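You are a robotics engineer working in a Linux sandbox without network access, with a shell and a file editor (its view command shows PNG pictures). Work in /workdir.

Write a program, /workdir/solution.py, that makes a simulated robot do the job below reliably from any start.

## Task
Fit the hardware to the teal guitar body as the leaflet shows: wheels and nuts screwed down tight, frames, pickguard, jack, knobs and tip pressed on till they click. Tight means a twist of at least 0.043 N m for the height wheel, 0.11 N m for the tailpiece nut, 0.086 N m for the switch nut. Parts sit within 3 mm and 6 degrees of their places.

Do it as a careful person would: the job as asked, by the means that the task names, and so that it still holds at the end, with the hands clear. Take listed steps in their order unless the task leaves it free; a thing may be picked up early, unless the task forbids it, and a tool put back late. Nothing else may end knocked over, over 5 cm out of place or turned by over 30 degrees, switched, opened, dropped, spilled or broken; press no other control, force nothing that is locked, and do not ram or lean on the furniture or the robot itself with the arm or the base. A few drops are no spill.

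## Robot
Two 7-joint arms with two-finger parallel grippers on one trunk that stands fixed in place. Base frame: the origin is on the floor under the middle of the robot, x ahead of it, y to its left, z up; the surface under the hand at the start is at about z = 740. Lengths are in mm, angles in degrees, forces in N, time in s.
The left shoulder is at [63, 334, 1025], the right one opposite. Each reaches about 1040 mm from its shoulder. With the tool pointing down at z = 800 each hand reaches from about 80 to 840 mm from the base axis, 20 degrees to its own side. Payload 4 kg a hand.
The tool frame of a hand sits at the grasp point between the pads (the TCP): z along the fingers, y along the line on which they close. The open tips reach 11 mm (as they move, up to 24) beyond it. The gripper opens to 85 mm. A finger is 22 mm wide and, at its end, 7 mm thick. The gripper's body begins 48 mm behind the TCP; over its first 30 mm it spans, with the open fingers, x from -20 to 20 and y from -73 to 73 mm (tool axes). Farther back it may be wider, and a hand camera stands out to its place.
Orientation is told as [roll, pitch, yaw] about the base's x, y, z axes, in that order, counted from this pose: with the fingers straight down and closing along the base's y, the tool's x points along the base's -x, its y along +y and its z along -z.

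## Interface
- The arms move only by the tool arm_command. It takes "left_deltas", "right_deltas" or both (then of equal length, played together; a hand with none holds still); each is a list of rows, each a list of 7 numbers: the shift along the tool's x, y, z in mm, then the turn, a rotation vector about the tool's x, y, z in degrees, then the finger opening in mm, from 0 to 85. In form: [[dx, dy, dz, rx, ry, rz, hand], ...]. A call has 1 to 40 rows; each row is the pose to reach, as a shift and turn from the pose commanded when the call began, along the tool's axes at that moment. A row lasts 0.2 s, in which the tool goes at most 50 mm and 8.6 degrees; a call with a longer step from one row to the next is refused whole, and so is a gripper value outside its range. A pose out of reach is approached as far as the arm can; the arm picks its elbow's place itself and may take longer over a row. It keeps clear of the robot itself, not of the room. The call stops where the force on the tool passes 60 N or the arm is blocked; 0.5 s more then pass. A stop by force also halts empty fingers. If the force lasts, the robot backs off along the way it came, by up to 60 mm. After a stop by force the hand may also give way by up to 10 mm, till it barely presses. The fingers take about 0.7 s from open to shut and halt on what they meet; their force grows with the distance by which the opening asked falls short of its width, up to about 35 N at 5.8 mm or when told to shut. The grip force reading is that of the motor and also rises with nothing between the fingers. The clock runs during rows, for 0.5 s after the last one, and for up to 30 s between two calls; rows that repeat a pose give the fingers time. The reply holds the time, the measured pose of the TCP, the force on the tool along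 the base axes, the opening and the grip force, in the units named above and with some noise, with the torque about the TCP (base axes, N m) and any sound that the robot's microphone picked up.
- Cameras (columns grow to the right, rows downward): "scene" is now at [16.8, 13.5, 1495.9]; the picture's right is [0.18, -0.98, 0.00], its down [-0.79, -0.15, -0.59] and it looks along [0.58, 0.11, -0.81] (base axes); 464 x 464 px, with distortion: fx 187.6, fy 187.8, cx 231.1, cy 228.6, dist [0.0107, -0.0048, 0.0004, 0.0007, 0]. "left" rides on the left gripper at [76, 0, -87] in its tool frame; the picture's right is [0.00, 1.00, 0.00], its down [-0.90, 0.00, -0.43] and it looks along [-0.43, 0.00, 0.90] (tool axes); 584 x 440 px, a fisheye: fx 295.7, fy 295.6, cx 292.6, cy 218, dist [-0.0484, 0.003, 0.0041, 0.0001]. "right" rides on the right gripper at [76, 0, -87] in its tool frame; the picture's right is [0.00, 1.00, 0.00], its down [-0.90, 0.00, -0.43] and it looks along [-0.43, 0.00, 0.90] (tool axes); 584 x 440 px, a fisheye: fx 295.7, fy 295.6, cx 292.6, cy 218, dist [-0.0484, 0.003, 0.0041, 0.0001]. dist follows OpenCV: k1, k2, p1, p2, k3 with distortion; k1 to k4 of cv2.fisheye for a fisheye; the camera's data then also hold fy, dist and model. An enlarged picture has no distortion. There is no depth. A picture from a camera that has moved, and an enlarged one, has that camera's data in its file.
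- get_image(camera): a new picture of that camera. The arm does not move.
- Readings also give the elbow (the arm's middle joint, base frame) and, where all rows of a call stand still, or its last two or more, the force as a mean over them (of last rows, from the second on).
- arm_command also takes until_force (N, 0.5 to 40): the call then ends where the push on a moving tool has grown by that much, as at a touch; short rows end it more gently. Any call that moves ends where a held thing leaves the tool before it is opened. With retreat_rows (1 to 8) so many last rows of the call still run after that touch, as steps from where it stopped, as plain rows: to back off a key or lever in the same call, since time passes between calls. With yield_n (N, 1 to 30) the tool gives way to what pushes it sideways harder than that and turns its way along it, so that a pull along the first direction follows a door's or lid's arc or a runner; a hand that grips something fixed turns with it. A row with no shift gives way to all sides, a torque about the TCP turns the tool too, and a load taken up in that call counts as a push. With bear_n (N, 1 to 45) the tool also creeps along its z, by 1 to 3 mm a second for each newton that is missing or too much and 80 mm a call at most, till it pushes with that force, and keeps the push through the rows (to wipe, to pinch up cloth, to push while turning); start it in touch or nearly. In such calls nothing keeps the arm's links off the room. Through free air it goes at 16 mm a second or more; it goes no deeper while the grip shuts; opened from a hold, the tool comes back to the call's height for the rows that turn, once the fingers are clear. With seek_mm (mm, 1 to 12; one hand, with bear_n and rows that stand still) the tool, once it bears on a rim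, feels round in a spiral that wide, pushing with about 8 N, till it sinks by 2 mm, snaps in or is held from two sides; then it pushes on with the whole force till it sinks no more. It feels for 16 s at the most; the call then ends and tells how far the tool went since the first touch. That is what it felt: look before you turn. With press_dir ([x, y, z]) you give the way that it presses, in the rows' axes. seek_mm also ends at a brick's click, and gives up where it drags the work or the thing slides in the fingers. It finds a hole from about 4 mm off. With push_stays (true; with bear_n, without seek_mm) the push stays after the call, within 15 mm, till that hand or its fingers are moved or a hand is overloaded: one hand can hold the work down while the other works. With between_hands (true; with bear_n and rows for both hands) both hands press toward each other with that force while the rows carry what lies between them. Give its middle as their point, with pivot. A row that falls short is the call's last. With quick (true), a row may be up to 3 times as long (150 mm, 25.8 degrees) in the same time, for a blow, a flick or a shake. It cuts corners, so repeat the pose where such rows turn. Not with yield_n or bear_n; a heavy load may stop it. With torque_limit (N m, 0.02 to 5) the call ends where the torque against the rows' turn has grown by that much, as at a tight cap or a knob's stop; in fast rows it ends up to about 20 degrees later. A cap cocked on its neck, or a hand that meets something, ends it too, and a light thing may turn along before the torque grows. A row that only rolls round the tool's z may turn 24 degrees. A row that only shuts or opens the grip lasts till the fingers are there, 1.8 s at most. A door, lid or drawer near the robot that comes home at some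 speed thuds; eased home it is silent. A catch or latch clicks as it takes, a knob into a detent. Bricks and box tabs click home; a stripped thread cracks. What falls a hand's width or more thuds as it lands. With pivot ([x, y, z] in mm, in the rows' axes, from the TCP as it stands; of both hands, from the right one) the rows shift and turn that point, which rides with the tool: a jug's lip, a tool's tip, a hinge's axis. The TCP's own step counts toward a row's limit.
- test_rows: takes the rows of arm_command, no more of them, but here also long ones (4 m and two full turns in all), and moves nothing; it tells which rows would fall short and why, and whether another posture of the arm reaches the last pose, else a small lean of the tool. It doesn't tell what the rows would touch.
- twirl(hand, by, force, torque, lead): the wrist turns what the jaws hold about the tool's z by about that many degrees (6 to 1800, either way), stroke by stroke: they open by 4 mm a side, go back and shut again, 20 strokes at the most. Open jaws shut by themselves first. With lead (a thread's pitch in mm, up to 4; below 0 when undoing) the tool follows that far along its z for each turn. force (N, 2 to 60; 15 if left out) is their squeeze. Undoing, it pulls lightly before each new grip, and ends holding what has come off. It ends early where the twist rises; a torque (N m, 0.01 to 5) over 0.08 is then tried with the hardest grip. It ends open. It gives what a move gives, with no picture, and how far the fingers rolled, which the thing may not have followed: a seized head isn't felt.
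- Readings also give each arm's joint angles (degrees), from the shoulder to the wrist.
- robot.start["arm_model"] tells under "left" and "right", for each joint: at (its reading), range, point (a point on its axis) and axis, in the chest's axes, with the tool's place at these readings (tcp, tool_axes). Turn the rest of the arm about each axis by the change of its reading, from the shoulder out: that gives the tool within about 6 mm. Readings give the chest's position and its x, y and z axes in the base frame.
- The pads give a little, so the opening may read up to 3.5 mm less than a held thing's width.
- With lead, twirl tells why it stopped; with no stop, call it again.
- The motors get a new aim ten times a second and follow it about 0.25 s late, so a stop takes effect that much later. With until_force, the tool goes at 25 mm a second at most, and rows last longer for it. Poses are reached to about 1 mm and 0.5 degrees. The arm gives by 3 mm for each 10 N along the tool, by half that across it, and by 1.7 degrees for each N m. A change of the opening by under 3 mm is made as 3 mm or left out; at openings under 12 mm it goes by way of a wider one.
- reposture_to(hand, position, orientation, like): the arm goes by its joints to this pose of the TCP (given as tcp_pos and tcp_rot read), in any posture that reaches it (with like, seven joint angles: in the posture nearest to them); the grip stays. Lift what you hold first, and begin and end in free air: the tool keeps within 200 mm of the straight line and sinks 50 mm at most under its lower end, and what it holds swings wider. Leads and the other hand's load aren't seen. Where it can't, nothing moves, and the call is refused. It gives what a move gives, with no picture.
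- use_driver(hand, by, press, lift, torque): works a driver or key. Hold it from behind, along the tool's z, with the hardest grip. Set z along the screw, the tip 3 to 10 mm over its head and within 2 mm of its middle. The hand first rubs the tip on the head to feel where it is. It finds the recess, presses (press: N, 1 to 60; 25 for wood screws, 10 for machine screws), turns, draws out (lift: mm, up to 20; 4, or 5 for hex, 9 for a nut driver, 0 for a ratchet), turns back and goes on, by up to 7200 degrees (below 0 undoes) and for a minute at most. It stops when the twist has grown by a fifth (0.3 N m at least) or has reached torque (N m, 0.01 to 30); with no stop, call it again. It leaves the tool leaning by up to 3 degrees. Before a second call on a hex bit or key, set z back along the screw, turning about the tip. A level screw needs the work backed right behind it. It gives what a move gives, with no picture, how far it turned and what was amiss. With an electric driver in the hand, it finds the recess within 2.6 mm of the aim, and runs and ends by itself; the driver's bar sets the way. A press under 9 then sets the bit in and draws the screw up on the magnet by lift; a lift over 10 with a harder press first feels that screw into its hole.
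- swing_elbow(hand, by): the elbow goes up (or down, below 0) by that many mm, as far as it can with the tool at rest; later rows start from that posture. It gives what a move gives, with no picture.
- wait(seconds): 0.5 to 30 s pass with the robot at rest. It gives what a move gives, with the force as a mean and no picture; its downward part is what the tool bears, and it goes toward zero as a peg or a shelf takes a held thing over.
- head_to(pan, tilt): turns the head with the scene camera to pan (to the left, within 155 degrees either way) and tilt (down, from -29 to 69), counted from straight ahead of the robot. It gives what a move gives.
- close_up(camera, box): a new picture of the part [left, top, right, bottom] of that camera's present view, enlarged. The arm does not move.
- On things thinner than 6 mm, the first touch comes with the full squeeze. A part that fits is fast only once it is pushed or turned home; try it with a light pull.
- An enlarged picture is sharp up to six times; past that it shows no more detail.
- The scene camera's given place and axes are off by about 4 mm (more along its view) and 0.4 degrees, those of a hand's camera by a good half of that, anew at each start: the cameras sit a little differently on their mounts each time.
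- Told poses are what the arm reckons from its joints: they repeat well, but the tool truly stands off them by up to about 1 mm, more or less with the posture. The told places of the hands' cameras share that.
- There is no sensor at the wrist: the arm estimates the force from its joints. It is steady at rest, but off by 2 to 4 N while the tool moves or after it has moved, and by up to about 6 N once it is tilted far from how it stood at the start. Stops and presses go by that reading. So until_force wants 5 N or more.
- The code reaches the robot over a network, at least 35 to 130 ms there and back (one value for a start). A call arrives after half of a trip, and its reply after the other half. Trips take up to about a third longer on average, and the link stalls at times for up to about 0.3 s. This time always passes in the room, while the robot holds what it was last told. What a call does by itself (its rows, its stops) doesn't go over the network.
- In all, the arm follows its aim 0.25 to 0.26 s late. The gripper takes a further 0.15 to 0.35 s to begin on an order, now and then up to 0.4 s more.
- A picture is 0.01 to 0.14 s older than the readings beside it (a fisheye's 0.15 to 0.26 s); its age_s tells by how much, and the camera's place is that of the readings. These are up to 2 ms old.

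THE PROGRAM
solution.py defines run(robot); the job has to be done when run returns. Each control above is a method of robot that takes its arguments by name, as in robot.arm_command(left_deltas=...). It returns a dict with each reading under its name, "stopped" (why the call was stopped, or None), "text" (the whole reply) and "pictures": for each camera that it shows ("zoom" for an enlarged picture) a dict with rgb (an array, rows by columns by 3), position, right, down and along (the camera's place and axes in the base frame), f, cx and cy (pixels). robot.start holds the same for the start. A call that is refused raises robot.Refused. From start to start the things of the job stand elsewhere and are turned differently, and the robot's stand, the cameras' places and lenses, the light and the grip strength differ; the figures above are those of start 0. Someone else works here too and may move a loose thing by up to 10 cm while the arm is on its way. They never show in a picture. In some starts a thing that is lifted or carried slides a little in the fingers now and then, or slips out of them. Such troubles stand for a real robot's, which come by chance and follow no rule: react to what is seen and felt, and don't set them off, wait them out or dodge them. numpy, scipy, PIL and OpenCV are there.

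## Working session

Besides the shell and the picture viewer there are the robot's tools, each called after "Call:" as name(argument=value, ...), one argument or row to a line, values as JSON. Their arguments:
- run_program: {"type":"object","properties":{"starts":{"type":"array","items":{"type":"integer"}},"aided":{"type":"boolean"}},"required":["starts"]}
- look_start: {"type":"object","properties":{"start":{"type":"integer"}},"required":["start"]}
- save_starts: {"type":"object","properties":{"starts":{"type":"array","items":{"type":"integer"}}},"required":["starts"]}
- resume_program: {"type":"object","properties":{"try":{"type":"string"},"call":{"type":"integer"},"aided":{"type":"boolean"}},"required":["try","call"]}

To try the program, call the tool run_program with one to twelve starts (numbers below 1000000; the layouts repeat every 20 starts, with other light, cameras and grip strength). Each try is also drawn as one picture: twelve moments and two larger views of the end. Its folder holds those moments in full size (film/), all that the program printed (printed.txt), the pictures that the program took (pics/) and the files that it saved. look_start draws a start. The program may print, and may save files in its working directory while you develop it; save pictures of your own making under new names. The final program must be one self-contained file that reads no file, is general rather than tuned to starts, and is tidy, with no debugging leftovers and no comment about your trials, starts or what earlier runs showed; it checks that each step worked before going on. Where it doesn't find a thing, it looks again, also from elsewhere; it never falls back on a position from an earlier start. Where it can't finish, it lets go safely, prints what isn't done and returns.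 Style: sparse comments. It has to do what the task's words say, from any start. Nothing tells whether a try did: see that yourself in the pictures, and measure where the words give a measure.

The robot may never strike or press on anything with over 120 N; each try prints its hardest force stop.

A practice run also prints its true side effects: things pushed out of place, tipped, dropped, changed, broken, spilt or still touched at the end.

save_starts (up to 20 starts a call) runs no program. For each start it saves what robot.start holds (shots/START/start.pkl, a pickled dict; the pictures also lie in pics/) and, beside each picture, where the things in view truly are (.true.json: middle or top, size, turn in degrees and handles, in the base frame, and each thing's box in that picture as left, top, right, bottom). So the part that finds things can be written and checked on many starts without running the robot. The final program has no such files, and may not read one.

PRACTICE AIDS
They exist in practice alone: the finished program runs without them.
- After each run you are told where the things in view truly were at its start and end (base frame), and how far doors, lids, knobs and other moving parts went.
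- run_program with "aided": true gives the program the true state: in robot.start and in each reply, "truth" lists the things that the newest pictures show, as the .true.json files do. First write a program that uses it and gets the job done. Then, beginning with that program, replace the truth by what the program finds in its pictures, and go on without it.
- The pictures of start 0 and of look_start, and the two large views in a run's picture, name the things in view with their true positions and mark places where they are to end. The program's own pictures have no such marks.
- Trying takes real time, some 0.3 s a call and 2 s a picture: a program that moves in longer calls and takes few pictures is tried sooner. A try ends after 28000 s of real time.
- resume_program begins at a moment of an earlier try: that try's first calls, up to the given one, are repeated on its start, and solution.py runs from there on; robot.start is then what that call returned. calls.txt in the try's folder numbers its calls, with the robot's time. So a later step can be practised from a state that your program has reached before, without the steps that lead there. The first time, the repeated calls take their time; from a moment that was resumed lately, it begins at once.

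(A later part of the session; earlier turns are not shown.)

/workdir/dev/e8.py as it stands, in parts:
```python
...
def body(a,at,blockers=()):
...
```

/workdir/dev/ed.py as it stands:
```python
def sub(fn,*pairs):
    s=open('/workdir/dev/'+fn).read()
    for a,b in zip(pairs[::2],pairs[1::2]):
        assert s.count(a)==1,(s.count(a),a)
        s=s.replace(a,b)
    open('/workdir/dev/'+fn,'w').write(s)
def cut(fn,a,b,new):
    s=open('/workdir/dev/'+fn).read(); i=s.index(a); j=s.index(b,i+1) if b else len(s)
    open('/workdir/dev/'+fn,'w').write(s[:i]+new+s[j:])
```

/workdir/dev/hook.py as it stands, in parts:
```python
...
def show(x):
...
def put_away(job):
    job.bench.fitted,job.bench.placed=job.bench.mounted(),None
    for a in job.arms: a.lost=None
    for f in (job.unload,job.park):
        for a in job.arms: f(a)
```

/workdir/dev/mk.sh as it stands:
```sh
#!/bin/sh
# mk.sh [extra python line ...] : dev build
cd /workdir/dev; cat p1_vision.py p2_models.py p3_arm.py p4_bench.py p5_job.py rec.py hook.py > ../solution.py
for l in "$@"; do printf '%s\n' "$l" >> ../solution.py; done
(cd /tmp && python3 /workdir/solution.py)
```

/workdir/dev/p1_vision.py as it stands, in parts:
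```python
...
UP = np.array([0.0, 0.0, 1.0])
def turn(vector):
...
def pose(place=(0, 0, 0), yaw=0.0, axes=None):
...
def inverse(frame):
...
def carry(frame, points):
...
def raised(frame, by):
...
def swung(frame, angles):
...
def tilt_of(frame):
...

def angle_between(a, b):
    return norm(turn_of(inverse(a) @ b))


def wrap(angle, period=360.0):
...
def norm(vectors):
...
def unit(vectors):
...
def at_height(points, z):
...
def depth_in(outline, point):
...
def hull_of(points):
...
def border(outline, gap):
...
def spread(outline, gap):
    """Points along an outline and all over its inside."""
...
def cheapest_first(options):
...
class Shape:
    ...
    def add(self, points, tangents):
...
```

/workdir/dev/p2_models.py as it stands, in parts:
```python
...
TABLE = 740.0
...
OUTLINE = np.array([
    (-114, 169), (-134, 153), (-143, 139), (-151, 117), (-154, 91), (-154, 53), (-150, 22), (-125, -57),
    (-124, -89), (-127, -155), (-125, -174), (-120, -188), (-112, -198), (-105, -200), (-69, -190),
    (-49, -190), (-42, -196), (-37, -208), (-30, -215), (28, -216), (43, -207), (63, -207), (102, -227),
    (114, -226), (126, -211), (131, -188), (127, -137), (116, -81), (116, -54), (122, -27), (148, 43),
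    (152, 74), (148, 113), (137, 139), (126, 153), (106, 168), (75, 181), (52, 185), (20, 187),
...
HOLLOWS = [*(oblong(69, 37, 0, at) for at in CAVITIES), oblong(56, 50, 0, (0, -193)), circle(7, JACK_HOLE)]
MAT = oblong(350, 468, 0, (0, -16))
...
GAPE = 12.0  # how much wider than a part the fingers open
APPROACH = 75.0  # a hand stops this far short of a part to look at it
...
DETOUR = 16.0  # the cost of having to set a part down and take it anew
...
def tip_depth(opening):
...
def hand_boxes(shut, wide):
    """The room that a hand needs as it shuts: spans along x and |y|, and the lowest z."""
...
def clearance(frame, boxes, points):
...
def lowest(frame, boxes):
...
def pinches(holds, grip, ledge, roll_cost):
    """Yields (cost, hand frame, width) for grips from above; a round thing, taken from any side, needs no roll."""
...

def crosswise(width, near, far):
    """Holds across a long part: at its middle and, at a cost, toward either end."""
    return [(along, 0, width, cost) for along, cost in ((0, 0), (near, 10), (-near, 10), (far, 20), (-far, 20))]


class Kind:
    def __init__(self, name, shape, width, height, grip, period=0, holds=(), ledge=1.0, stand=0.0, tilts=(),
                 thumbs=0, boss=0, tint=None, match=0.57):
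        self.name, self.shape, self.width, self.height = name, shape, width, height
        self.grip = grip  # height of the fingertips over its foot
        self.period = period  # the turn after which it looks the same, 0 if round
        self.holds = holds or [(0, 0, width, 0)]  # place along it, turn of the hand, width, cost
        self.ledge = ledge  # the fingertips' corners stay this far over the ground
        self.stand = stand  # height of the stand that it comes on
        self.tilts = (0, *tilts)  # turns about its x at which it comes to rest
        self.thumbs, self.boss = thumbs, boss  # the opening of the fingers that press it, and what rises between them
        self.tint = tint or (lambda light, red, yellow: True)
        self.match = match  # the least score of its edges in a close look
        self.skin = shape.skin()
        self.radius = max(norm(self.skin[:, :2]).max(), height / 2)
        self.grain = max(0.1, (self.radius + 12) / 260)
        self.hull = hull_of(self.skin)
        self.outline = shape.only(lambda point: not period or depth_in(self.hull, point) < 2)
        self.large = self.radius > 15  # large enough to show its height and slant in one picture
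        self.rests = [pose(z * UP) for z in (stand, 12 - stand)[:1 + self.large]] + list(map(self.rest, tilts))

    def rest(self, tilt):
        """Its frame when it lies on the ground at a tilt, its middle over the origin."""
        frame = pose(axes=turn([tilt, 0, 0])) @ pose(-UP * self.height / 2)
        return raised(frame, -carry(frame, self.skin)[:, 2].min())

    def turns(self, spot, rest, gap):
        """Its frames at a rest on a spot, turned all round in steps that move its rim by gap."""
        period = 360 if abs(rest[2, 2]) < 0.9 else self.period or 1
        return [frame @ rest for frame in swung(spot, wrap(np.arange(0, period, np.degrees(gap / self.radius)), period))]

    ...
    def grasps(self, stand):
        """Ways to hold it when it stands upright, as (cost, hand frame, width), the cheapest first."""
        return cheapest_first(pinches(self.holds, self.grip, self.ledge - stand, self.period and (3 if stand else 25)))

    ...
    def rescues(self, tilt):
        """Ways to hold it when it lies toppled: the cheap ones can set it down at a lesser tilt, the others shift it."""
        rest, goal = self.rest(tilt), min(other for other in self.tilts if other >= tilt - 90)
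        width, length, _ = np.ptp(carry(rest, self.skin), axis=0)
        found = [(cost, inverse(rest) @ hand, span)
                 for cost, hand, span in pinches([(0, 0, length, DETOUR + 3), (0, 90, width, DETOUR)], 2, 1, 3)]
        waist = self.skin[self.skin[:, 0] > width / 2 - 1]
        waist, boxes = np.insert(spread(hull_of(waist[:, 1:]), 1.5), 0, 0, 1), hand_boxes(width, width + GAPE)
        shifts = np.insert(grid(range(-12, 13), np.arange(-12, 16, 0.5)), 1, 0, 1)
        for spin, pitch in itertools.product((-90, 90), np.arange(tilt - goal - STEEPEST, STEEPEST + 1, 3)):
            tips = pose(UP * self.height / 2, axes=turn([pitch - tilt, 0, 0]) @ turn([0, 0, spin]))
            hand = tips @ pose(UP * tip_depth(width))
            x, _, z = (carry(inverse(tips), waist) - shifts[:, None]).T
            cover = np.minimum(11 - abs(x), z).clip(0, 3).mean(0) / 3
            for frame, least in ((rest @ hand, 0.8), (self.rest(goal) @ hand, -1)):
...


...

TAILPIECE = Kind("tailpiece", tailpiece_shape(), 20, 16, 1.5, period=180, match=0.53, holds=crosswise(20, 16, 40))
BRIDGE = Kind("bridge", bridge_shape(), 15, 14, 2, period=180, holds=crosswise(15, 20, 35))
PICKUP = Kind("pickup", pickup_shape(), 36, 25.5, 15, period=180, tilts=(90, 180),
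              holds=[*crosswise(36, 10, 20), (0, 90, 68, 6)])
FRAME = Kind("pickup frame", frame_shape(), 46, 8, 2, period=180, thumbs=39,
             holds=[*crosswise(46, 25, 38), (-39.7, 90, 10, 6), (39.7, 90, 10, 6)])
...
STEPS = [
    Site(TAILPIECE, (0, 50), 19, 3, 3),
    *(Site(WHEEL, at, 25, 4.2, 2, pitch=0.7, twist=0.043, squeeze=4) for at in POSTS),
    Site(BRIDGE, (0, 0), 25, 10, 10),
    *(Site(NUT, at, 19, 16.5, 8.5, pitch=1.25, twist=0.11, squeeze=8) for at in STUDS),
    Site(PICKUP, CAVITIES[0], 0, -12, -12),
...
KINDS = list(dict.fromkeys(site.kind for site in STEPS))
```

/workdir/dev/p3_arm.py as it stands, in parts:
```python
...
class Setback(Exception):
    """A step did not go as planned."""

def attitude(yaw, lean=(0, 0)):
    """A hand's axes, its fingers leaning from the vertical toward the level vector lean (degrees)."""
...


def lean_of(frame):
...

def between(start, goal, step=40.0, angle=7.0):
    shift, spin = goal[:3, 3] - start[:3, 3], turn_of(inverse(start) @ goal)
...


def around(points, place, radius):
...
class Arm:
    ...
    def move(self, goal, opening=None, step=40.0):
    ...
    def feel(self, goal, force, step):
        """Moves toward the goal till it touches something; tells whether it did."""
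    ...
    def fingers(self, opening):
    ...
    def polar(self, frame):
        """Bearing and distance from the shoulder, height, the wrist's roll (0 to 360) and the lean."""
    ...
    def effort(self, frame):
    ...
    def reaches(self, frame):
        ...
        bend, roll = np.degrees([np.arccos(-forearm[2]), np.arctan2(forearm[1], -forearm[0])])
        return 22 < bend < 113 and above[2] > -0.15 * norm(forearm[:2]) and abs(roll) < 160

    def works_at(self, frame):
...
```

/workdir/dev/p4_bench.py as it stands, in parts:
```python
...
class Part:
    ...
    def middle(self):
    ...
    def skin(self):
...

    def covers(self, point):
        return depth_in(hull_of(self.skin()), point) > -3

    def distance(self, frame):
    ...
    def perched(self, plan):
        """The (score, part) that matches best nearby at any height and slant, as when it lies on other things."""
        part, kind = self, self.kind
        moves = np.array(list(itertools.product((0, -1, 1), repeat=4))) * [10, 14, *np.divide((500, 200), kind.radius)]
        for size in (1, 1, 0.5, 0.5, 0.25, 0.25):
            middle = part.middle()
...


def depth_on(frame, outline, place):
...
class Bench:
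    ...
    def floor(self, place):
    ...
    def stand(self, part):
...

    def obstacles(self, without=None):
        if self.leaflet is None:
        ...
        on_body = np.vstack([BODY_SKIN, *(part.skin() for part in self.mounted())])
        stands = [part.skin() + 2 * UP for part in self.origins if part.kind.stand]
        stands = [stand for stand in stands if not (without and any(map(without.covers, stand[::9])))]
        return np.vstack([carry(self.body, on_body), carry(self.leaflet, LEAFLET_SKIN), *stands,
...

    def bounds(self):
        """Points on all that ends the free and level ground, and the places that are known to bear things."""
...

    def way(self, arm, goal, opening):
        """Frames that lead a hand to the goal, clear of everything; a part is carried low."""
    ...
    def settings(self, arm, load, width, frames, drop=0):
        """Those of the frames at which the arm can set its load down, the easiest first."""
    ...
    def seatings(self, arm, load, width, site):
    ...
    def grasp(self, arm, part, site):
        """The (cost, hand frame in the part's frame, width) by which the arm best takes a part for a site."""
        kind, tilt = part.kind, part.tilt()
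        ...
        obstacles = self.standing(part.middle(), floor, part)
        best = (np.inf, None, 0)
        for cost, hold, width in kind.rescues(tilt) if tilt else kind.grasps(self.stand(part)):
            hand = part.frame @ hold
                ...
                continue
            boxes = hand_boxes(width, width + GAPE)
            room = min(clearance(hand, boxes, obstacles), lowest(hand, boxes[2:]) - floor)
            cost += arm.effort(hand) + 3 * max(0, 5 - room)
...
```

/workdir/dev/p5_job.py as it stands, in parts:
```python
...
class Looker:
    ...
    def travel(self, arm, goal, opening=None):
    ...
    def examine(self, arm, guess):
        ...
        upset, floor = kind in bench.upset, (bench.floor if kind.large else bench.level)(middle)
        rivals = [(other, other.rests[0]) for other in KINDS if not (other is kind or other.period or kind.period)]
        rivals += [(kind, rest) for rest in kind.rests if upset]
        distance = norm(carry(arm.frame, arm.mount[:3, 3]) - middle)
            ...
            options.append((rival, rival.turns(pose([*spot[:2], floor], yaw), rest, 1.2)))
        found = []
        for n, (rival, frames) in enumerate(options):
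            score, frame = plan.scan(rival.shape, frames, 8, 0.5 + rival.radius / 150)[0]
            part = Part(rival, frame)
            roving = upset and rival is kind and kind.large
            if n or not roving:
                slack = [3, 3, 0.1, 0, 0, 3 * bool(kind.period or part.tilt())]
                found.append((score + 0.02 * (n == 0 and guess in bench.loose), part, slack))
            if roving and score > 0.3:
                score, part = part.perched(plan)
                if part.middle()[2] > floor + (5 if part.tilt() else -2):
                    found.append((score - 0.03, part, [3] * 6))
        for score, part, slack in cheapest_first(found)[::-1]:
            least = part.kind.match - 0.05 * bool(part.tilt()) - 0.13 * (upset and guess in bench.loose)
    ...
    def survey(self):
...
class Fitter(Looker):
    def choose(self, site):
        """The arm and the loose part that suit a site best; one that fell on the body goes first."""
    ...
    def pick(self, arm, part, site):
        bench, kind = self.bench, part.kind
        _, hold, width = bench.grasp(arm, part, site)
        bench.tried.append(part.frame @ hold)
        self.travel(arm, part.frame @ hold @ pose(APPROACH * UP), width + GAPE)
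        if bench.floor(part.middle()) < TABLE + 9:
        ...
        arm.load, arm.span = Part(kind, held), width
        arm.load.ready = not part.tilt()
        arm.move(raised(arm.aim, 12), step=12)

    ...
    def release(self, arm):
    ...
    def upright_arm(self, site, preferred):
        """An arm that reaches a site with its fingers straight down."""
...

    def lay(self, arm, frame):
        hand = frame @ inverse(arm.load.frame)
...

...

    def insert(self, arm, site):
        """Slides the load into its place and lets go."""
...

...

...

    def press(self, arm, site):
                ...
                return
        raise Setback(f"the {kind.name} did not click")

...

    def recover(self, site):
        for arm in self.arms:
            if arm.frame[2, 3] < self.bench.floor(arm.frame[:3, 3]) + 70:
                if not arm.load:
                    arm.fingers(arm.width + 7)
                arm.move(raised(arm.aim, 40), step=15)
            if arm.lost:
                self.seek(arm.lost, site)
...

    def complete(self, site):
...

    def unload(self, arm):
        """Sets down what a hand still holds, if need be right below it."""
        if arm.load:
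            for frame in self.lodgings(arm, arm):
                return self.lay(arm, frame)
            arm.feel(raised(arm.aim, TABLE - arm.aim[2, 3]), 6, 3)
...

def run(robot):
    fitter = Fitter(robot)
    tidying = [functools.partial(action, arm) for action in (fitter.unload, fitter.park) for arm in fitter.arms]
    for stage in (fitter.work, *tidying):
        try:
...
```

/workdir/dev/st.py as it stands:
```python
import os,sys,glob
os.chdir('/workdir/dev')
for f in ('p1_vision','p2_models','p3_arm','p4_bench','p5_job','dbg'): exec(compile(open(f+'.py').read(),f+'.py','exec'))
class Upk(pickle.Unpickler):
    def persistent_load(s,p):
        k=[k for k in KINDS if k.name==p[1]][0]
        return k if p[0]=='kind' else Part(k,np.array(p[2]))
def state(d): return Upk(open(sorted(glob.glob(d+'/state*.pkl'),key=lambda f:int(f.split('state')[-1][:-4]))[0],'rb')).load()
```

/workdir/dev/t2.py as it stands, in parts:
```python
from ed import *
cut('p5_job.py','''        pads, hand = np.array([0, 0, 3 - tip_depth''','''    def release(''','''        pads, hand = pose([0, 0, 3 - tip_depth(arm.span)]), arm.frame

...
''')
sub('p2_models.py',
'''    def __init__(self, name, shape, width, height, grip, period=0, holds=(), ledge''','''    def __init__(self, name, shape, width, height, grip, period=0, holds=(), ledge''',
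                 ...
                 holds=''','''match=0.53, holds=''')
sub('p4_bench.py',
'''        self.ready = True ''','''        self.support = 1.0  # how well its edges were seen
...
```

View /workdir/pics/t.png

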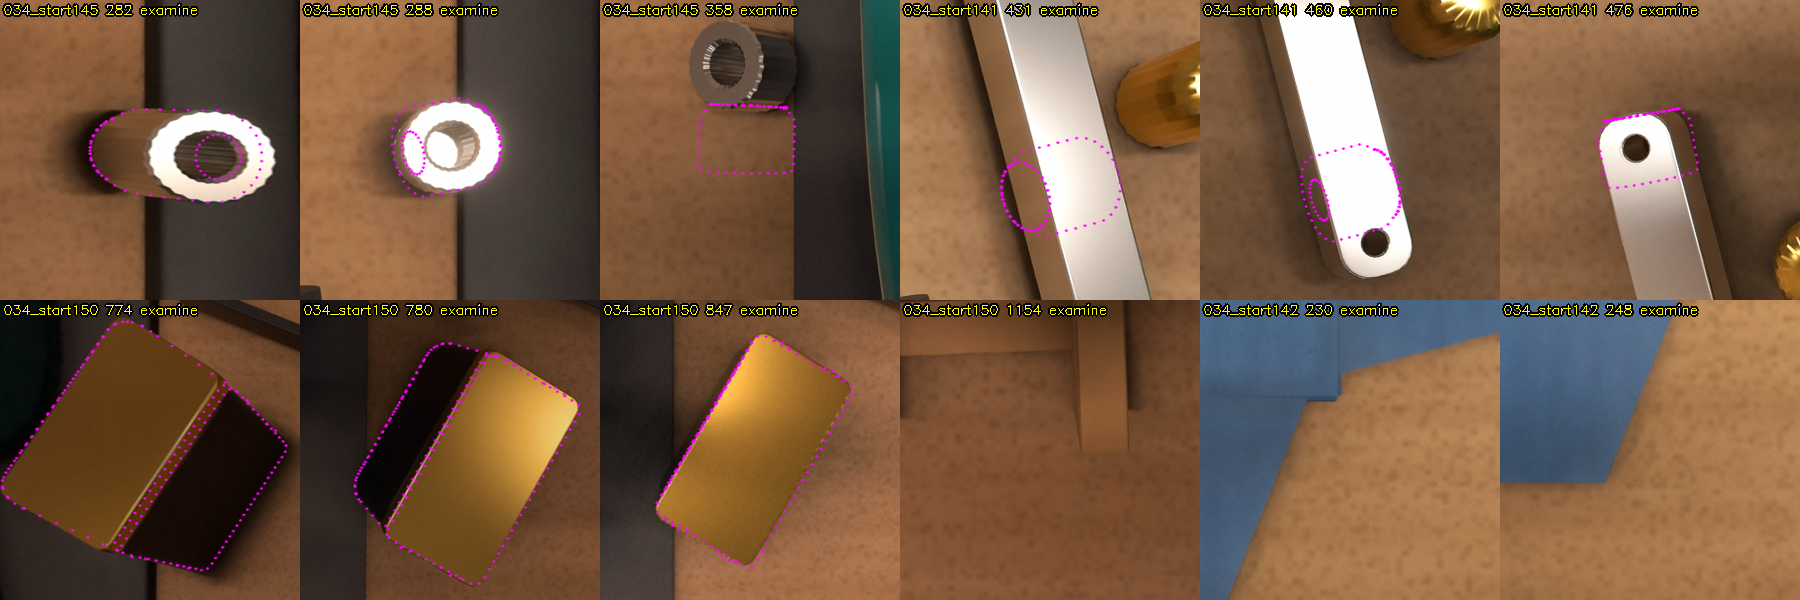

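```bash
cd /workdir/dev; mkdir -p v037; cp p?_*.py v037/; python3 - <<'EOF'
from ed import *
sub('p2_models.py',
'''def crosswise(''','''def nips(width):
    """Grips with the pads' corners, for a thin round thing on the ground that level fingertips would climb."""
    for spin, pitch, side in itertools.product(range(0, 360, 15), (10, 16, 24, 33), (-1, 1)):
        tips = pose(-2 * UP, spin) @ pose(axes=turn([0, side * pitch, 0]))
        yield (pitch - 10) / 2, tips @ pose([-8 * side, 0, tip_depth(width)]), width


def crosswise(''',
'''        return cheapest_first(pinches(self.holds, self.grip,''','''        if self.height < 3 and not (stand or self.period):
            return cheapest_first(nips(self.width))
        return cheapest_first(pinches(self.holds, self.grip,''',
'''        frame = pose(axes=turn([tilt, 0, 0])) @ pose(-UP * self.height / 2)
''','''        frame = pose(axes=attitude(0, lean) @ turn([tilt, 0, 0])) @ pose(-UP * self.height / 2)
''',
'def rest(self, tilt):','def rest(self, tilt, lean=(0, 0)):',
'''        found = [(cost, inverse(rest) @ hand, span)
                 for cost, hand, span in pinches([(0, 0, length, DETOUR + 3), (0, 90, width, DETOUR)], 2, 1, 3)]
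''','''        slender = width > 85 - GAPE
        holds = [(0, 0, length, DETOUR + 3), (0, 90, width, DETOUR)][:2 - slender]
        found = [(cost, inverse(rest) @ hand, span)
                 for cost, hand, span in pinches(holds, 0.4 * height if slender else 2, 1, 3)]
        if slender:
            return cheapest_first(found)
''',
'width, length, _ = np.ptp','width, length, height = np.ptp',
'''        """Ways to hold it when it lies toppled: the cheap ones can set it down at a lesser tilt, the others shift it."""''',
'''        """Ways to hold it when it lies toppled; by the cheap ones it can be set down at a lesser tilt."""''',
'''period=180, match=0.53, holds=crosswise(20, 16, 40))''','''period=180, tilts=(90, 180), match=0.53,
                 holds=crosswise(20, 16, 40))''',
'''15, 14, 2, period=180, holds''','''15, 14, 2, period=180, tilts=(90, 180), holds''',
'''46, 8, 2, period=180, thumbs=39,''','''46, 8, 2, period=180, tilts=(90,), thumbs=39,''',
'''        return [frame @ rest for frame in swung(spot, wrap(np.arange(0, period, np.degrees(gap / self.radius)), period))]''',
'''        angles = wrap(np.arange(0, period, np.degrees(gap / self.radius)), period)
        return [frame @ rest for frame in swung(spot, angles)]''')
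s=open('p3_arm.py').read(); i=s.index('def attitude'); j=s.index('def between'); blk=s[i:j]
open('p3_arm.py','w').write(s[:i]+s[j:])
sub('p1_vision.py','def angle_between',blk+'def angle_between')
sub('p4_bench.py',
'''        moves = np.array(list(itertools.product((0, -1, 1), repeat=4))) * [10, 14, *np.divide((500, 200), kind.radius)]
''','''        steps = [10, 14, *np.divide((500, 200), kind.radius)] if kind.period else [7, 14, 14, 0]
        moves = np.array(list(itertools.product(*({0: 0, -step: 0, step: 0} for step in steps))))
''',
'''        stands = [part.skin() + 2 * UP for part in self.origins if part.kind.stand]
        stands = [stand for stand in stands if not''','''        stands = [stand for stand in self.stands() if not''',
'''    def obstacles(self''','''    def stands(self):
        return [part.skin() + 2 * UP for part in self.origins if part.kind.stand]

    def obstacles(self''')
sub('p4_bench.py',"*({0: 0, -step: 0, step: 0} for step in steps)","*((0, -step, step) if step else [0] for step in steps)")
cut('p4_bench.py','    def bounds(self)','    def way(','''    def bumps(self, without=None):
        """Points on all that ends the free and level ground."""
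        lines = [(self.mat, MAT), *((self.body, outline) for outline in (OUTLINE, *HOLLOWS))]
        obstacles = self.obstacles(without)
        return np.vstack([obstacles[abs(obstacles[:, 2] - self.body[2, 3]) > 1], *self.stands(),
                          *(carry(frame, at_height(border(line, 4), 0)) for frame, line in lines)])[:, :2]

    def bounds(self):
        """What limits the room for setting things down, and the places that are known to bear them."""
        known = hull_of(np.vstack([carry(self.mat, at_height(MAT, 0)), *(part.skin() for part in self.origins)]))
        places = [place for place in spread(known, 12) if all(depth_on(self.body, pit, place) < 0 for pit in HOLLOWS)]
        return KDTree(np.vstack([self.bumps(), border(known, 4)])), np.array(places)

''')
sub('p4_bench.py','''    def covers(self, point):
        return depth_in(hull_of(self.skin()), point) > -3
''','''    def covers(self, *points):
        hull = hull_of(self.skin())
        return any(depth_in(hull, point) > -3 for point in points)
''','any(map(without.covers, stand[::9]))','without.covers(*stand[::9])',
'''        best = (np.inf, None, 0)
''','''        best = (np.inf, None, 0, 0)
''',
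'''"""The (cost, hand frame in the part's frame, width) by which the arm best takes a part for a site."""''',
'''"""The (cost, hand frame in the part's frame, width, opening) by which the arm best takes a part."""''')
cut('p4_bench.py','            boxes = hand_boxes(width, width + GAPE)\n            room = min',None,'''            for opening in (width + GAPE, width + GAPE / 2):
                boxes = hand_boxes(width, opening)
                room = min(clearance(hand, boxes, obstacles), lowest(hand, boxes[2:]) - floor)
                cost += 3 * np.clip(5 - room, 0, 5)
                if room > 1:
                    break
            cost += arm.effort(hand) + 3 * max(0, floor - 3 - lowest(hand, boxes))
            cost += 8 * sum(angle_between(hand, other) + 3 * norm((hand - other)[:3, 3]) < 40 for other in self.tried)
            if room > 1 and cost < best[0]:
                cost += 0 if tilt or self.seatings(arm, Part(kind, inverse(hold)), width, site) else DETOUR
                best = cheapest_first([best, (cost, hold, width, opening)])[0]
        return best
''')
sub('p5_job.py',
'''        rivals = [(other, other.rests[0]) for other in KINDS if not (other is kind or other.period or kind.period)]
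''','''        rivals = [(other, other.rests[0]) for other in dict.fromkeys(site.kind for site in STEPS[len(bench.fitted):])
                  if not (other is kind or other.period or kind.period)]
''',
'''        found = []
        for n, (rival, frames)''','''        found, bumps = [], around(bench.bumps(guess), middle, kind.radius + 25)
        favour = min(0.08, 0.02 * len(bench.tried)) * (guess in bench.loose)
        for n, (rival, frames)''',
'''            roving = upset and rival is kind and kind.large
            if n or not roving:
                slack = [3, 3, 0.1, 0, 0, 3 * bool(kind.period or part.tilt())]
                found.append((score + 0.02 * (n == 0 and guess in bench.loose), part, slack))
            if roving and score > 0.3:
                score, part = part.perched(plan)
                if part.middle()[2] > floor + (5 if part.tilt() else -2):
                    found.append((score - 0.03, part, [3] * 6))
''','''            roving = upset and rival is kind and part.covers(*bumps)
            if n or not roving:
                slack = [3, 3, 0.1, 0, 0, 3 * bool(kind.period or part.tilt())]
                found.append((score + favour * (n == 0), part, slack))
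            if roving and score > 0.3:
                score, part = part.perched(plan)
                if part.middle()[2] > bench.floor(part.middle()) - 2 and part.skin()[:, 2].min() > TABLE - 5:
                    found.append((score + favour * (n == 0) - (0.05 if kind.large else 0.08), part, [3] * 6))
''',
'''        _, hold, width = bench.grasp(arm, part, site)
''','''        _, hold, width, opening = bench.grasp(arm, part, site)
''','pose(APPROACH * UP), width + GAPE)','pose(APPROACH * UP), opening)',
'arm.load.ready = not part.tilt()','arm.load.ready = tilt_of(part.frame) < (45 if kind.large else 3)')
cut('p5_job.py','    def lay(self','    def insert(','''    def lay(self, arm, frame, part):
        hand = frame @ inverse(arm.load.frame)
        self.travel(arm, raised(hand, 30))
        arm.move(raised(hand, 12), step=15)
        arm.feel(raised(hand, -6), 6, 1.2)
        self.bench.upset.add(self.release(arm).kind)
        self.bench.loose.append(part)
        arm.move(arm.aim @ pose([0, 0, 40]), step=20)

    def landings(self, arm):
        """Yields the frame on the ground at which the load is let go, and the one that it settles into."""
        load, kind = arm.load, arm.load.kind
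        tilts = kind.tilts[:kind.tilts.index(Part(kind, arm.frame @ load.frame).tilt()) + 1]
        for most, tilt in itertools.product((180, 50, 0), tilts):
            rest, twins = kind.rest(tilt), swung(load.frame, range(0, 360, kind.period or 15))
            load.frame = min(twins, key=lambda held: tilt_of(rest @ inverse(held)))
            lean = lean_of(rest @ inverse(load.frame))
            excess = norm(lean) - most
            if most == 180:
                yield rest, rest
            elif 0 < excess < 95 - most:  # the hand leans part of the way, and the load tips over for the rest
                frame = kind.rest(tilt, -excess * unit(lean))
                low = lowest(frame @ inverse(load.frame), hand_boxes(arm.span, arm.span + 7))
                yield raised(frame, max(0, -low)), rest

    def lodgings(self, arm, taker):
        """Yields (frame, part as it will lie) for setting the load down in reach of the taker, the best first."""
        bench, kind = self.bench, arm.load.kind
        bounds, spots = bench.bounds()
        spots = spots[bounds.query(spots)[0] > min(kind.radius, 30) + 12]
        spots = sorted(spots, key=lambda spot: norm(spot - arm.frame[:2, 3]) / 4 + sum(
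            max(0, abs(norm(spot - other.shoulder[:2]) - 500) - 150) for other in (arm, taker)))
        for landing, rest in self.landings(arm):
            for spot in spots[:20] + spots[20::1 + len(spots) // 60]:
                frames = [frame @ landing for frame in swung(pose([*spot, bench.floor(spot)]), range(0, 360, 15))]
                frames = [frame for frame in frames
                          if bounds.query(carry(frame, kind.skin)[:, :2])[0].min() > (10 if landing is rest else 20)]
                frames = frames and bench.settings(arm, arm.load, arm.span, frames, drop=kind.stand)
                for frame in frames[::3] if kind.period or tilt_of(rest) > 1 else frames[:1]:
                    yield frame, Part(kind, frame @ inverse(landing) @ rest)

    def set_down(self, arm, site):
        """Leaves the load where a hand can take it better."""
        taker = self.upright_arm(site, arm)
        for frame, part in self.lodgings(arm, taker):
            if self.bench.grasp(taker, part, site)[0] < (DETOUR if part.tilt() else 10):
                return self.lay(arm, frame, part)
        self.unload(arm)

    def unload(self, arm):
        """Sets down what a hand still holds, if need be right below it."""
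        if arm.load:
            for frame, part in self.lodgings(arm, arm):
                return self.lay(arm, frame, part)
            arm.feel(raised(arm.aim, TABLE - arm.aim[2, 3]), 6, 3)
            arm.lost = self.release(arm)
            raise Setback(f"there was no room for the {arm.lost.kind.name}")

''')
cut('p5_job.py','''
    def unload(self, arm):
        """Sets down what a hand still holds, if need be right below it."""
        if arm.load:
            for frame in''','\n\ndef run(','')
sub('p5_job.py','''        raise Setback(f"the {kind.name} did not click")''','''        placed = self.bench.placed
        if not placed.ready:  # after a second failure it is taken out and fitted anew
            self.bench.loose.append(Part(kind, body @ placed.frame))
            self.bench.placed = None
        placed.ready = False
        raise Setback(f"the {kind.name} did not click")''',
'''    def recover(self, site):
        for arm in self.arms:
            if arm.frame[2, 3] < self.bench.floor(arm.frame[:3, 3]) + 70:
                if not arm.load:
                    arm.fingers(arm.width + 7)
                arm.move(raised(arm.aim, 40), step=15)
''','''    def back_off(self, arm):
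        if self.bench.mat is not None and arm.frame[2, 3] < self.bench.floor(arm.frame[:3, 3]) + 70:
            if not arm.load:
                arm.fingers(arm.width + 7)
            arm.move(raised(arm.aim, 40), step=15)

    def recover(self, site):
        for arm in self.arms:
            self.back_off(arm)
''',
'''    tidying = [functools.partial(action, arm) for action in (fitter.unload, fitter.park) for arm in fitter.arms]''',
'''    tidying = [functools.partial(action, arm)
               for action in (fitter.unload, fitter.back_off, fitter.park) for arm in fitter.arms]''')
sub('hook.py','for f in (job.unload,job.park):','for f in (job.unload,job.back_off,job.park):')
EOF
tail -25 p5_job.py; cat fake.py
```

```text
            try:
                self.recover(site)
                return self.fasten(self.resume(site) if self.bench.placed else self.deliver(site), site)
            except (Setback, self.robot.Refused) as setback:
                trouble = setback
                self.bench.upset.add(site.kind)
        raise trouble

    def work(self):
        self.survey()
        for site in STEPS:
            self.complete(site)


def run(robot):
    fitter = Fitter(robot)
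    tidying = [functools.partial(action, arm)
               for action in (fitter.unload, fitter.back_off, fitter.park) for arm in fitter.arms]
    for stage in (fitter.work, *tidying):
        try:
            stage()
        except (Setback, robot.Refused) as setback:
            print(f"Stopped: {setback}.")
    left = [site.kind.name for site in STEPS[len(fitter.bench.fitted):]]
    print(f"Not fitted: {', '.join(left)}." if left else "All the hardware is fitted.")
# kinematic stand-in for planner tests: python3 fake.py layouts...
exec(open('/workdir/dev/st.py').read())
import traceback,time
T=pickle.load(open('truth0.pkl','rb')); Bs=pickle.load(open('bodies.pkl','rb'))
class Fake:
    Refused=KeyError
    def __init__(s,n):
        s.start=pickle.load(open(f'../shots/{n%20}/start.pkl','rb')); s.r=dict(s.start); s.t=0
    def arm_command(s,until_force=None,quick=False,**k):
        (key,rows),=k.items(); h=key.split('_')[0]; arm=[a for a in J.arms if a.side==h][0]
        f0=pose(s.r[h+'_tcp_pos'],axes=Rotation.from_euler('xyz',s.r[h+'_tcp_rot'],degrees=True).as_matrix()); last=f0
        assert len(rows)<=40; bad=0
        for r in rows:
            f=f0@pose(FLIP@r[:3],axes=turn(FLIP@r[3:6])); d=inverse(last)@f; last=f
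            assert norm(d[:3,3])<=50*(1+2*quick) and norm(turn_of(d))<=8.6*(1+2*quick),(d[:3,3],turn_of(d))
            assert arm.stretch(f)<732,arm.stretch(f)
            w=carry(f,[0,0,310])-arm.shoulder; st=norm(w); sl=np.arcsin(w[2]/st)-np.arccos(np.clip((st**2+314**2-421**2)/(628*st),-1,1))
            fa,ab=(np.r_[np.cos(a)*unit(w[:2]),np.sin(a)]@f[:3,:3] for a in (sl,sl+np.pi/2)); q6,q7=np.degrees([np.arccos(-fa[2]),np.arctan2(fa[1],-fa[0])])
            if s.t>12 and (abs(q7)>168 or not 15<q6<116 or ab[2]<-.3*norm(fa[:2]) or st<245): bad=f'   BAD q6 {q6:.0f} q7 {q7:.0f} ab {ab[2]:.2f} st {st:.0f} tilt {tilt_of(f):.0f}'
        if bad: print(bad,[x.name for x in traceback.extract_stack()][-7:-3])
        s.t+=len(rows)*.2+.6
        s.r.update({h+'_tcp_pos':f[:3,3],h+'_tcp_rot':Rotation.from_matrix(f[:3,:3]).as_euler('xyz',degrees=True),h+'_gripper_width':max(r[6],s.__dict__.get('w',0)),h+'_moment':[0,0,.3*(r[6]<16)],h+'_joint angles':[0,20,0,0,0,50]+[arm.sign*(180-arm.polar(f)[3])],'text':'heard: snap' if until_force else ''})
        return s.r
Fitter.examine=lambda s,arm,part,*a,**k: part
Fitter.sight_site=lambda s,*a,**k: s.bench.body
Arm.settle=lambda s:0
Fitter.sight_load=lambda s,*a,**k: True
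Fitter.sees_placed=lambda *a:True
_pick=Fitter.pick
def pick(s,arm,part,site):
    c,hold,w=s.bench.grasp(arm,part,site)[:3]; s.robot.w=w
    if c>9.5: print(f'   {part.kind.name} {arm.side} dist {norm(part.frame[:2,3]-arm.shoulder[:2]):.0f} cost {c:.0f} tilt {tilt_of(part.frame@hold):.0f} w {w:.0f} along {hold[0,3]:.0f}')
    _pick(s,arm,part,site)
Fitter.pick=pick
Fitter.survey=lambda s:0
ATTEMPTS=1
for s_ in STEPS: s_.seat=min(s_.seat,s_.caught-2.6)
def lay(n):
    b=J.bench; d=sorted(d for d in glob.glob('../runs/02[6-9]*')+glob.glob('../runs/03*') if int(d.split('start')[1])%20==n%20)[-1]
    b.__dict__.update(state(d)[0]); b.origins=[Part(p.kind,p.frame) for p in b.loose]
def topple(n):
    rng=np.random.default_rng(n)
    for p in J.bench.loose:
        if len(p.kind.tilts)>1:
            old=p.frame; mid=p.middle()[:2]
            for _ in range(20):
                p.frame=pose([*(mid+rng.uniform(-20,20,2)),740],rng.uniform(0,360))@p.kind.rest(p.kind.tilts[1 if rng.random()<.7 else -1])
                if len(around(J.bench.obstacles(p),p.middle(),p.kind.radius+6))==0: break
            else: p.frame=old
_lay=Fitter.lay
def lay_(s,arm,f): print(f'     lay tilt {tilt_of(f):.0f} moved {norm(f[:3,3]-arm.frame[:3,3]):.0f} z {f[2,3]:.0f}'); _lay(s,arm,f)
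Fitter.lay=lay_
Fitter.sweep=Fitter.glance=lambda *a:0
for n in map(int,sys.argv[1:]):
    t=time.time(); R=Fake(n); J=Fitter(R)
    for a in J.arms: J.park(a)
    lay(n)
    if n>=100: topple(n)
    try: J.work()
    except Exception: traceback.print_exc(limit=-3)
    print(n,len(J.bench.fitted),f'sim {R.t:.0f} cpu {time.time()-t:.0f}')
```

```bash
cd /workdir/dev; sed -i 's/def lay_(s,arm,f):/def lay_(s,arm,f,p):/; s/_lay(s,arm,f)$/_lay(s,arm,f,p)/; s/lay tilt {tilt_of(f):.0f}/lay tilt {tilt_of(f):.0f}>{p.tilt()}/' fake.py; sed -i "s#glob.glob('../runs/03\*')#glob.glob('../runs/03[0-4]*')#" fake.py; nproc; (for n in 100 101 102 103 104 105; do (timeout 550 python3 fake.py $n > /tmp/f$n.txt 2>&1 &) ; done; sleep 1; while pgrep -f fake.py >/dev/null; do sleep 3; done); head -24 /tmp/f100.txt; for n in 100 101 102 103 104 105; do grep -v -E "^ +(lay|[a-z ]+ (left|right) dist)" /tmp/f$n.txt | cut -c1-160 | tail -8; done
```

```text
2
Traceback (most recent call last):
  File "/workdir/dev/fake.py", line 58, in <module>
    if n>=100: topple(n)
               ~~~~~~^^^
  File "/workdir/dev/fake.py", line 48, in topple
    if len(around(J.bench.obstacles(p),p.middle(),p.kind.radius+6))==0: break
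                  ~~~~~~~~~~~~~~~~~^^^
  File "p4_bench.py", line 122, in obstacles
    stands = [stand for stand in self.stands() if not (without and without.covers(*stand[::9]))]
                                 ~~~~~~~~~~~^^
TypeError: 'list' object is not callable
               ~~~~~~^^^
  File "/workdir/dev/fake.py", line 48, in topple
    if len(around(J.bench.obstacles(p),p.middle(),p.kind.radius+6))==0: break
                  ~~~~~~~~~~~~~~~~~^^^
  File "p4_bench.py", line 122, in obstacles
    stands = [stand for stand in self.stands() if not (without and without.covers(*stand[::9]))]
                                 ~~~~~~~~~~~^^
TypeError: 'list' object is not callable
   BAD q6 35 q7 173 ab 0.16 st 467 tilt 40 ['set_down', 'lay_', 'lay', 'travel']
   BAD q6 36 q7 -172 ab 0.44 st 473 tilt 25 ['deliver', 'pick', 'pick', 'travel']
101 20 sim 1396 cpu 84
102 20 sim 1426 cpu 108
    raise trouble
  File "p5_job.py", line 546, in complete
    return self.fasten(self.resume(site) if self.bench.placed else self.deliver(site), site)
                                                                   ~~~~~~~~~~~~^^^^^^
  File "p5_job.py", line 503, in deliver
    raise Setback(f"the {site.kind.name} cannot be held the way that its place needs")
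Setback: the tailpiece cannot be held the way that its place needs
103 0 sim 118 cpu 117
    raise trouble
  File "p5_job.py", line 546, in complete
    return self.fasten(self.resume(site) if self.bench.placed else self.deliver(site), site)
                                                                   ~~~~~~~~~~~~^^^^^^
  File "p5_job.py", line 503, in deliver
    raise Setback(f"the {site.kind.name} cannot be held the way that its place needs")
Setback: the tailpiece cannot be held the way that its place needs
104 0 sim 121 cpu 114
   BAD q6 25 q7 169 ab 0.16 st 493 tilt 34 ['set_down', 'lay_', 'lay', 'travel']
   BAD q6 15 q7 -72 ab 0.18 st 309 tilt 14 ['set_down', 'lay_', 'lay', 'travel']
105 20 sim 1514 cpu 105
```

```bash
cd /workdir/dev; sed -i "s/b.__dict__.update(state(d)\[0\]);/b.__dict__.update(state(d)[0]); b.__dict__.pop('stands',0);/" fake.py; head -14 /tmp/f103.txt; head -12 /tmp/f102.txt
```

```text
Traceback (most recent call last):
  File "p5_job.py", line 550, in complete
    raise trouble
  File "p5_job.py", line 546, in complete
    return self.fasten(self.resume(site) if self.bench.placed else self.deliver(site), site)
                                                                   ~~~~~~~~~~~~^^^^^^
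  File "p5_job.py", line 503, in deliver
    raise Setback(f"the {site.kind.name} cannot be held the way that its place needs")
Setback: the tailpiece cannot be held the way that its place needs
   tailpiece left dist 344 cost 26 tilt 6 w 20 along -3
     lay tilt 180>180 moved 31 z 754
   tailpiece left dist 358 cost 20 tilt 0 w 20 along 0
     lay tilt 180>180 moved 27 z 754
   tailpiece left dist 358 cost 19 tilt 0 w 20 along 0
   tailpiece left dist 424 cost 20 tilt 0 w 15 along 0
     lay tilt 40>0 moved 45 z 751
     lay tilt 0>0 moved 41 z 740
     lay tilt 0>0 moved 43 z 740
   bridge left dist 489 cost 19 tilt 0 w 14 along 0
     lay tilt 40>0 moved 42 z 751
     lay tilt 90>90 moved 41 z 749
   tailpiece nut left dist 377 cost 14 tilt 33 w 18 along -0
     lay tilt 0>0 moved 43 z 740
   tailpiece nut left dist 757 cost 28 tilt 12 w 18 along 0
     lay tilt 90>90 moved 114 z 749
     lay tilt 0>0 moved 40 z 740
```

```bash
cd /workdir/dev; python3 - <<'EOF'
from ed import *
sub('p2_models.py','''        slender = width > 85 - GAPE
        holds = [(0, 0, length, DETOUR + 3), (0, 90, width, DETOUR)][:2 - slender]
        found = [(cost, inverse(rest) @ hand, span)
                 for cost, hand, span in pinches(holds, 0.4 * height if slender else 2, 1, 3)]
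        if slender:
''','''        holds = crosswise(length, 10, 20) if self.slender else [(0, 0, length, DETOUR + 3), (0, 90, width, DETOUR)]
        found = [(cost, inverse(rest) @ hand, span)
                 for cost, hand, span in pinches(holds, 0.4 * height if self.slender else 2, 1, 3)]
        if self.slender:
''','''        self.rests = [''','''        self.slender = np.ptp(self.skin[:, 0]) > 85 - GAPE  # too long to be held by its ends
        self.rests = [''')
sub('p5_job.py','''        tilts = kind.tilts[:kind.tilts.index(Part(kind, arm.frame @ load.frame).tilt()) + 1]
        for most, tilt in itertools.product((180, 50, 0), tilts):''','''        stage = kind.tilts.index(Part(kind, arm.frame @ load.frame).tilt())
        for most, tilt in itertools.product((180, 50, 0), kind.tilts[:max(1, stage + 1 - kind.slender)]):''')
EOF
(for n in 100 103 ; do (timeout 550 python3 fake.py $n > /tmp/f$n.txt 2>&1 &) ; done; sleep 1; while pgrep -f fake.py >/dev/null; do sleep 3; done);  for n in 100 103; do grep -v -E "^ +(lay|[a-z ]+ (left|right) dist)" /tmp/f$n.txt | cut -c1-160 | tail -8; done; cat ex.py | head -40
```

```text
   BAD q6 34 q7 176 ab 0.26 st 463 tilt 33 ['set_down', 'lay_', 'lay', 'travel']
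   BAD q6 37 q7 -176 ab 0.20 st 449 tilt 38 ['deliver', 'pick', 'pick', 'travel']
100 20 sim 1398 cpu 29
   BAD q6 15 q7 92 ab 0.23 st 412 tilt 19 ['set_down', 'lay_', 'lay', 'travel']
103 20 sim 1438 cpu 30
# all rests/rivals on logged examines
import sys,glob,time
sys.argv,args=sys.argv[:1],sys.argv[1:]
__name__='x'
exec(open('/workdir/dev/vw.py').read()); cv2.setNumThreads(1)
def table(pl,middle,kinds,floor=740):
    o={}
    for k in kinds:
        for i,rest in enumerate(k.rests):
            z=carry(rest,UP*k.height/2)[2]; spot=pl.spot(pl.cell(middle),floor+z)-UP*z
            fr=[pose(spot,y)@rest for y in k.yaws(rest,min(8,90/k.radius))]
            s,f=pl.scan(k.shape,fr,8,0.5+max(k.radius,17)/150)[0]; o[k.name,i]=(s,len(pl.edges(k.shape,f)[0]),f,Part(k,f).tone(pl))
    return o
R=[k for k in KINDS if not k.period]; out=[]
if args[0]=='lying':
    for r in ('0','7'):
        for c in pickle.load(open(f'/workdir/runs/025_start{r}/out.pkl','rb')):
            mid=c['mid']+(np.array([3,-6,3.]) if c['kind']=='jack' else 0)
            if c['kind']=='jack': mid=np.array([526.,-279,751])
            pl=Plan(un(c['pic']),c['cam'],mid,31,0.11); out.append((r,0,c['kind'],int(c['kind']!='switch nut'),table(pl,mid,R)))
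    for r,ns in (('023_start4',(508,511,515,530,535,546,550,551)),('023_start8',(755,759,766,426,453))):
        L=looks(r)
        for n in ns: c=L[n]; out.append((r,n,'knob' if n>500 else 'jack',1,table(plan_of(c),c['args'][1],R)))
else:
    for d in args:
        prev=None
        for n,c in looks(d).items():
            if c['tag']=='examine': prev=c
            if c['tag']=='sight_load' and prev:
                k=K[c['load'][0]]
                if len(k.rests)>1 or not k.period: out.append((d,prev['n'],k.name,0,table(plan_of(prev),prev['args'][1],[k] if k.period else R,740 if prev['args'][1][2]<780 else 787)))
                prev=None
pickle.dump(out,open(f'/tmp/ex_{args[0]}.pkl','wb'))
```

```bash
cd /workdir/dev; python3 - <<'EOF'
from ed import *
sub('p3_arm.py','''        return 22 < bend < 113 and above[2] > -0.15 * norm(forearm[:2]) and abs(roll) < 160
''','''        wound = abs(roll) > 160 or abs(roll + 180 - self.polar(frame)[3]) > 180
        return 22 < bend < 113 and above[2] > -0.15 * norm(forearm[:2]) and not wound
''')
EOF
cat > x8.py <<'EOF'
def tip_over(job,site,sign):
    arm,part=job.choose(site); kind=site.kind
    g=kind.grip; kind.grip=kind.height*.4 if kind is BRIDGE else 2; Kind.grasps.cache_clear()
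    job.pick(arm,part,site); kind.grip=g; Kind.grasps.cache_clear()
    mid=pose(UP*kind.height/2); up=min((arm.load.frame@mid@pose(axes=turn([a,0,0]))@inverse(mid) for a in (0,90,-90)),key=lambda f:tilt_of(arm.frame@f))
    real=arm.load.frame
    arm.load.frame=max((up@mid@pose(axes=turn([a,0,0]))@inverse(mid) for a in (82,-82)),key=lambda f:angle_between(f,real))
    job.set_down(arm,site); arm.lost=job.bench.loose.pop(); job.recover(site)
    print([(t['name'],t['tilt']) for t in NEW if kind.name in t['name'] and 'nut' not in t['name']],[show(p) for p in job.bench.loose if p.kind is kind])
import inspect
_landings=Fitter.landings
def far(self,arm):
    load,kind=arm.load,arm.load.kind; rest=kind.rest(0); lean=lean_of(rest@inverse(load.frame))
    frame=kind.rest(0,-(norm(lean)-59.5)*unit(lean)); low=lowest(frame@inverse(load.frame),hand_boxes(arm.span,arm.span+7))
    yield raised(frame,max(0,-low)+3),rest
def MAIN(job):
    job.survey()
    for i in (0,3):
        site=STEPS[i]; Fitter.landings=far
        try:
            for k in range(2): tip_over(job,site,1)
        except Setback as e: print(e)
        Fitter.landings=_landings
        if i==3: site.caught=site.seat=2
        try: job.complete(site); print('done',site.kind.name)
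        except Exception as e: print('SKIPPED',e); put_away(job)
EOF
./mk.sh "$(cat x8.py)"
```

```text
(no output)
```

Call:
run_program(
  starts=[141,148],
  aided=true,
)

```text
start 141: the program ran to its end; ended at 362 s after 235 calls; force stops 0; side effects: none; picture: runs/038_start141/film.png
truly, at the start (base frame, mm): cream pickup middle [382.0, -163.0, 753.0], turned 17.0 degrees; black pickup middle [422.0, -289.0, 753.0], turned 85.0 degrees; guitar bridge middle [398.0, 530.0, 747.0], turned 119.0 degrees; tailpiece middle [569.0, 462.0, 748.0], turned -4.0 degrees; control plate middle [641.0, 501.0, 753.0], turned -105.0 degrees; switch ring middle [765.0, -245.0, 753.0], turned -127.0 degrees; pickup frame middle [858.0, -148.0, 744.0], turned -109.0 degrees; pickup frame middle [553.0, -182.0, 744.0], turned -117.0 degrees; height wheel middle [384.0, 383.0, 744.0], turned -93.0 degrees; tailpiece nut middle [450.0, 612.0, 747.0], turned 21.0 degrees; height wheel middle [526.0, 458.0, 744.0], turned 136.0 degrees; tailpiece nut middle [446.0, 417.0, 747.0], turned -5.0 degrees; gold dome knob middle [352.0, 143.0, 749.0], turned 48.0 degrees; gold dome knob middle [738.0, 539.0, 749.0], turned -1.0 degrees; gold dome knob middle [508.0, 373.0, 749.0], turned -39.0 degrees; gold dome knob middle [496.0, 530.0, 749.0], turned -70.0 degrees
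truly, at the end (base frame, mm): cream pickup middle [382.0, -163.0, 753.0], turned 17.0 degrees; black pickup middle [422.0, -289.0, 753.0], turned 85.0 degrees; guitar bridge middle [548.0, 132.0, 796.0], turned 90.0 degrees; tailpiece middle [548.0, 182.0, 798.0], turned -90.0 degrees; control plate middle [641.0, 501.0, 753.0], turned -105.0 degrees; pickup frame middle [858.0, -148.0, 744.0], turned -109.0 degrees; pickup frame middle [553.0, -182.0, 744.0], turned -117.0 degrees; height wheel middle [384.0, 383.0, 744.0], turned -93.0 degrees; tailpiece nut middle [450.0, 612.0, 747.0], turned 21.0 degrees; height wheel middle [526.0, 458.0, 744.0], turned 136.0 degrees; tailpiece nut middle [446.0, 416.0, 747.0], turned -4.0 degrees; gold dome knob middle [352.0, 143.0, 749.0], turned 48.0 degrees; gold dome knob middle [738.0, 539.0, 749.0], turned -1.0 degrees; gold dome knob middle [508.0, 373.0, 749.0], turned -39.0 degrees; gold dome knob middle [496.0, 530.0, 749.0], turned -70.0 degrees; output jack middle [591.0, -315.0, 751.0], turned -28.0 degrees
[('tailpiece', 0)] ['tailpiece[453.8 502.  740. ]']
the fingers did not close on the tailpiece
done tailpiece
[('guitar bridge', 0)] ['bridge[415. 511. 740.]']
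[('guitar bridge', 0)] ['bridge[419.9 508.4 740. ]']
done bridge

start 148: the program ran to its end; ended at 303 s after 212 calls; force stops 0; side effects: none; picture: runs/038_start148/film.png
truly, at the start (base frame, mm): cream pickup middle [465.0, -269.0, 753.0], turned -175.0 degrees; black pickup middle [399.0, -387.0, 753.0], turned -114.0 degrees; guitar bridge middle [686.0, 513.0, 747.0], turned -126.0 degrees; tailpiece middle [506.0, 328.0, 748.0], turned 0.0 degrees; control plate middle [778.0, 293.0, 753.0], turned -94.0 degrees; switch ring middle [742.0, -410.0, 753.0], turned -65.0 degrees; pickup frame middle [553.0, -289.0, 744.0], turned -92.0 degrees; pickup frame middle [516.0, -387.0, 744.0], turned -87.0 degrees; height wheel middle [580.0, 360.0, 744.0], turned -113.0 degrees; tailpiece nut middle [498.0, 500.0, 747.0], turned -36.0 degrees; height wheel middle [409.0, 576.0, 744.0], turned -171.0 degrees; tailpiece nut middle [429.0, 400.0, 747.0], turned -179.0 degrees; gold dome knob middle [480.0, 428.0, 749.0], turned -90.0 degrees; gold dome knob middle [445.0, 315.0, 749.0], turned 175.0 degrees; gold dome knob middle [597.0, 405.0, 749.0], turned -109.0 degrees; gold dome knob middle [374.0, 283.0, 749.0], turned -149.0 degrees
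truly, at the end (base frame, mm): cream pickup middle [465.0, -269.0, 753.0], turned -175.0 degrees; black pickup middle [399.0, -387.0, 753.0], turned -114.0 degrees; guitar bridge middle [548.0, 32.0, 796.0], turned -90.0 degrees; tailpiece middle [548.0, 82.0, 798.0], turned -90.0 degrees; control plate middle [778.0, 293.0, 753.0], turned -94.0 degrees; switch ring middle [742.0, -410.0, 753.0], turned -65.0 degrees; pickup frame middle [553.0, -289.0, 744.0], turned -92.0 degrees; pickup frame middle [516.0, -387.0, 744.0], turned -87.0 degrees; height wheel middle [580.0, 360.0, 744.0], turned -113.0 degrees; tailpiece nut middle [498.0, 500.0, 747.0], turned -36.0 degrees; height wheel middle [409.0, 576.0, 744.0], turned -171.0 degrees; tailpiece nut middle [429.0, 400.0, 747.0], turned -179.0 degrees; gold dome knob middle [480.0, 428.0, 749.0], turned -90.0 degrees; gold dome knob middle [445.0, 315.0, 749.0], turned 175.0 degrees; gold dome knob middle [597.0, 405.0, 749.0], turned -109.0 degrees; gold dome knob middle [374.0, 283.0, 749.0], turned -149.0 degrees
the fingers did not close on the tailpiece
done tailpiece
[('guitar bridge', 0)] ['bridge[669.2 458.  740. ]']
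[('guitar bridge', 0)] ['bridge[670.1 456.5 740. ]']
done bridge
```

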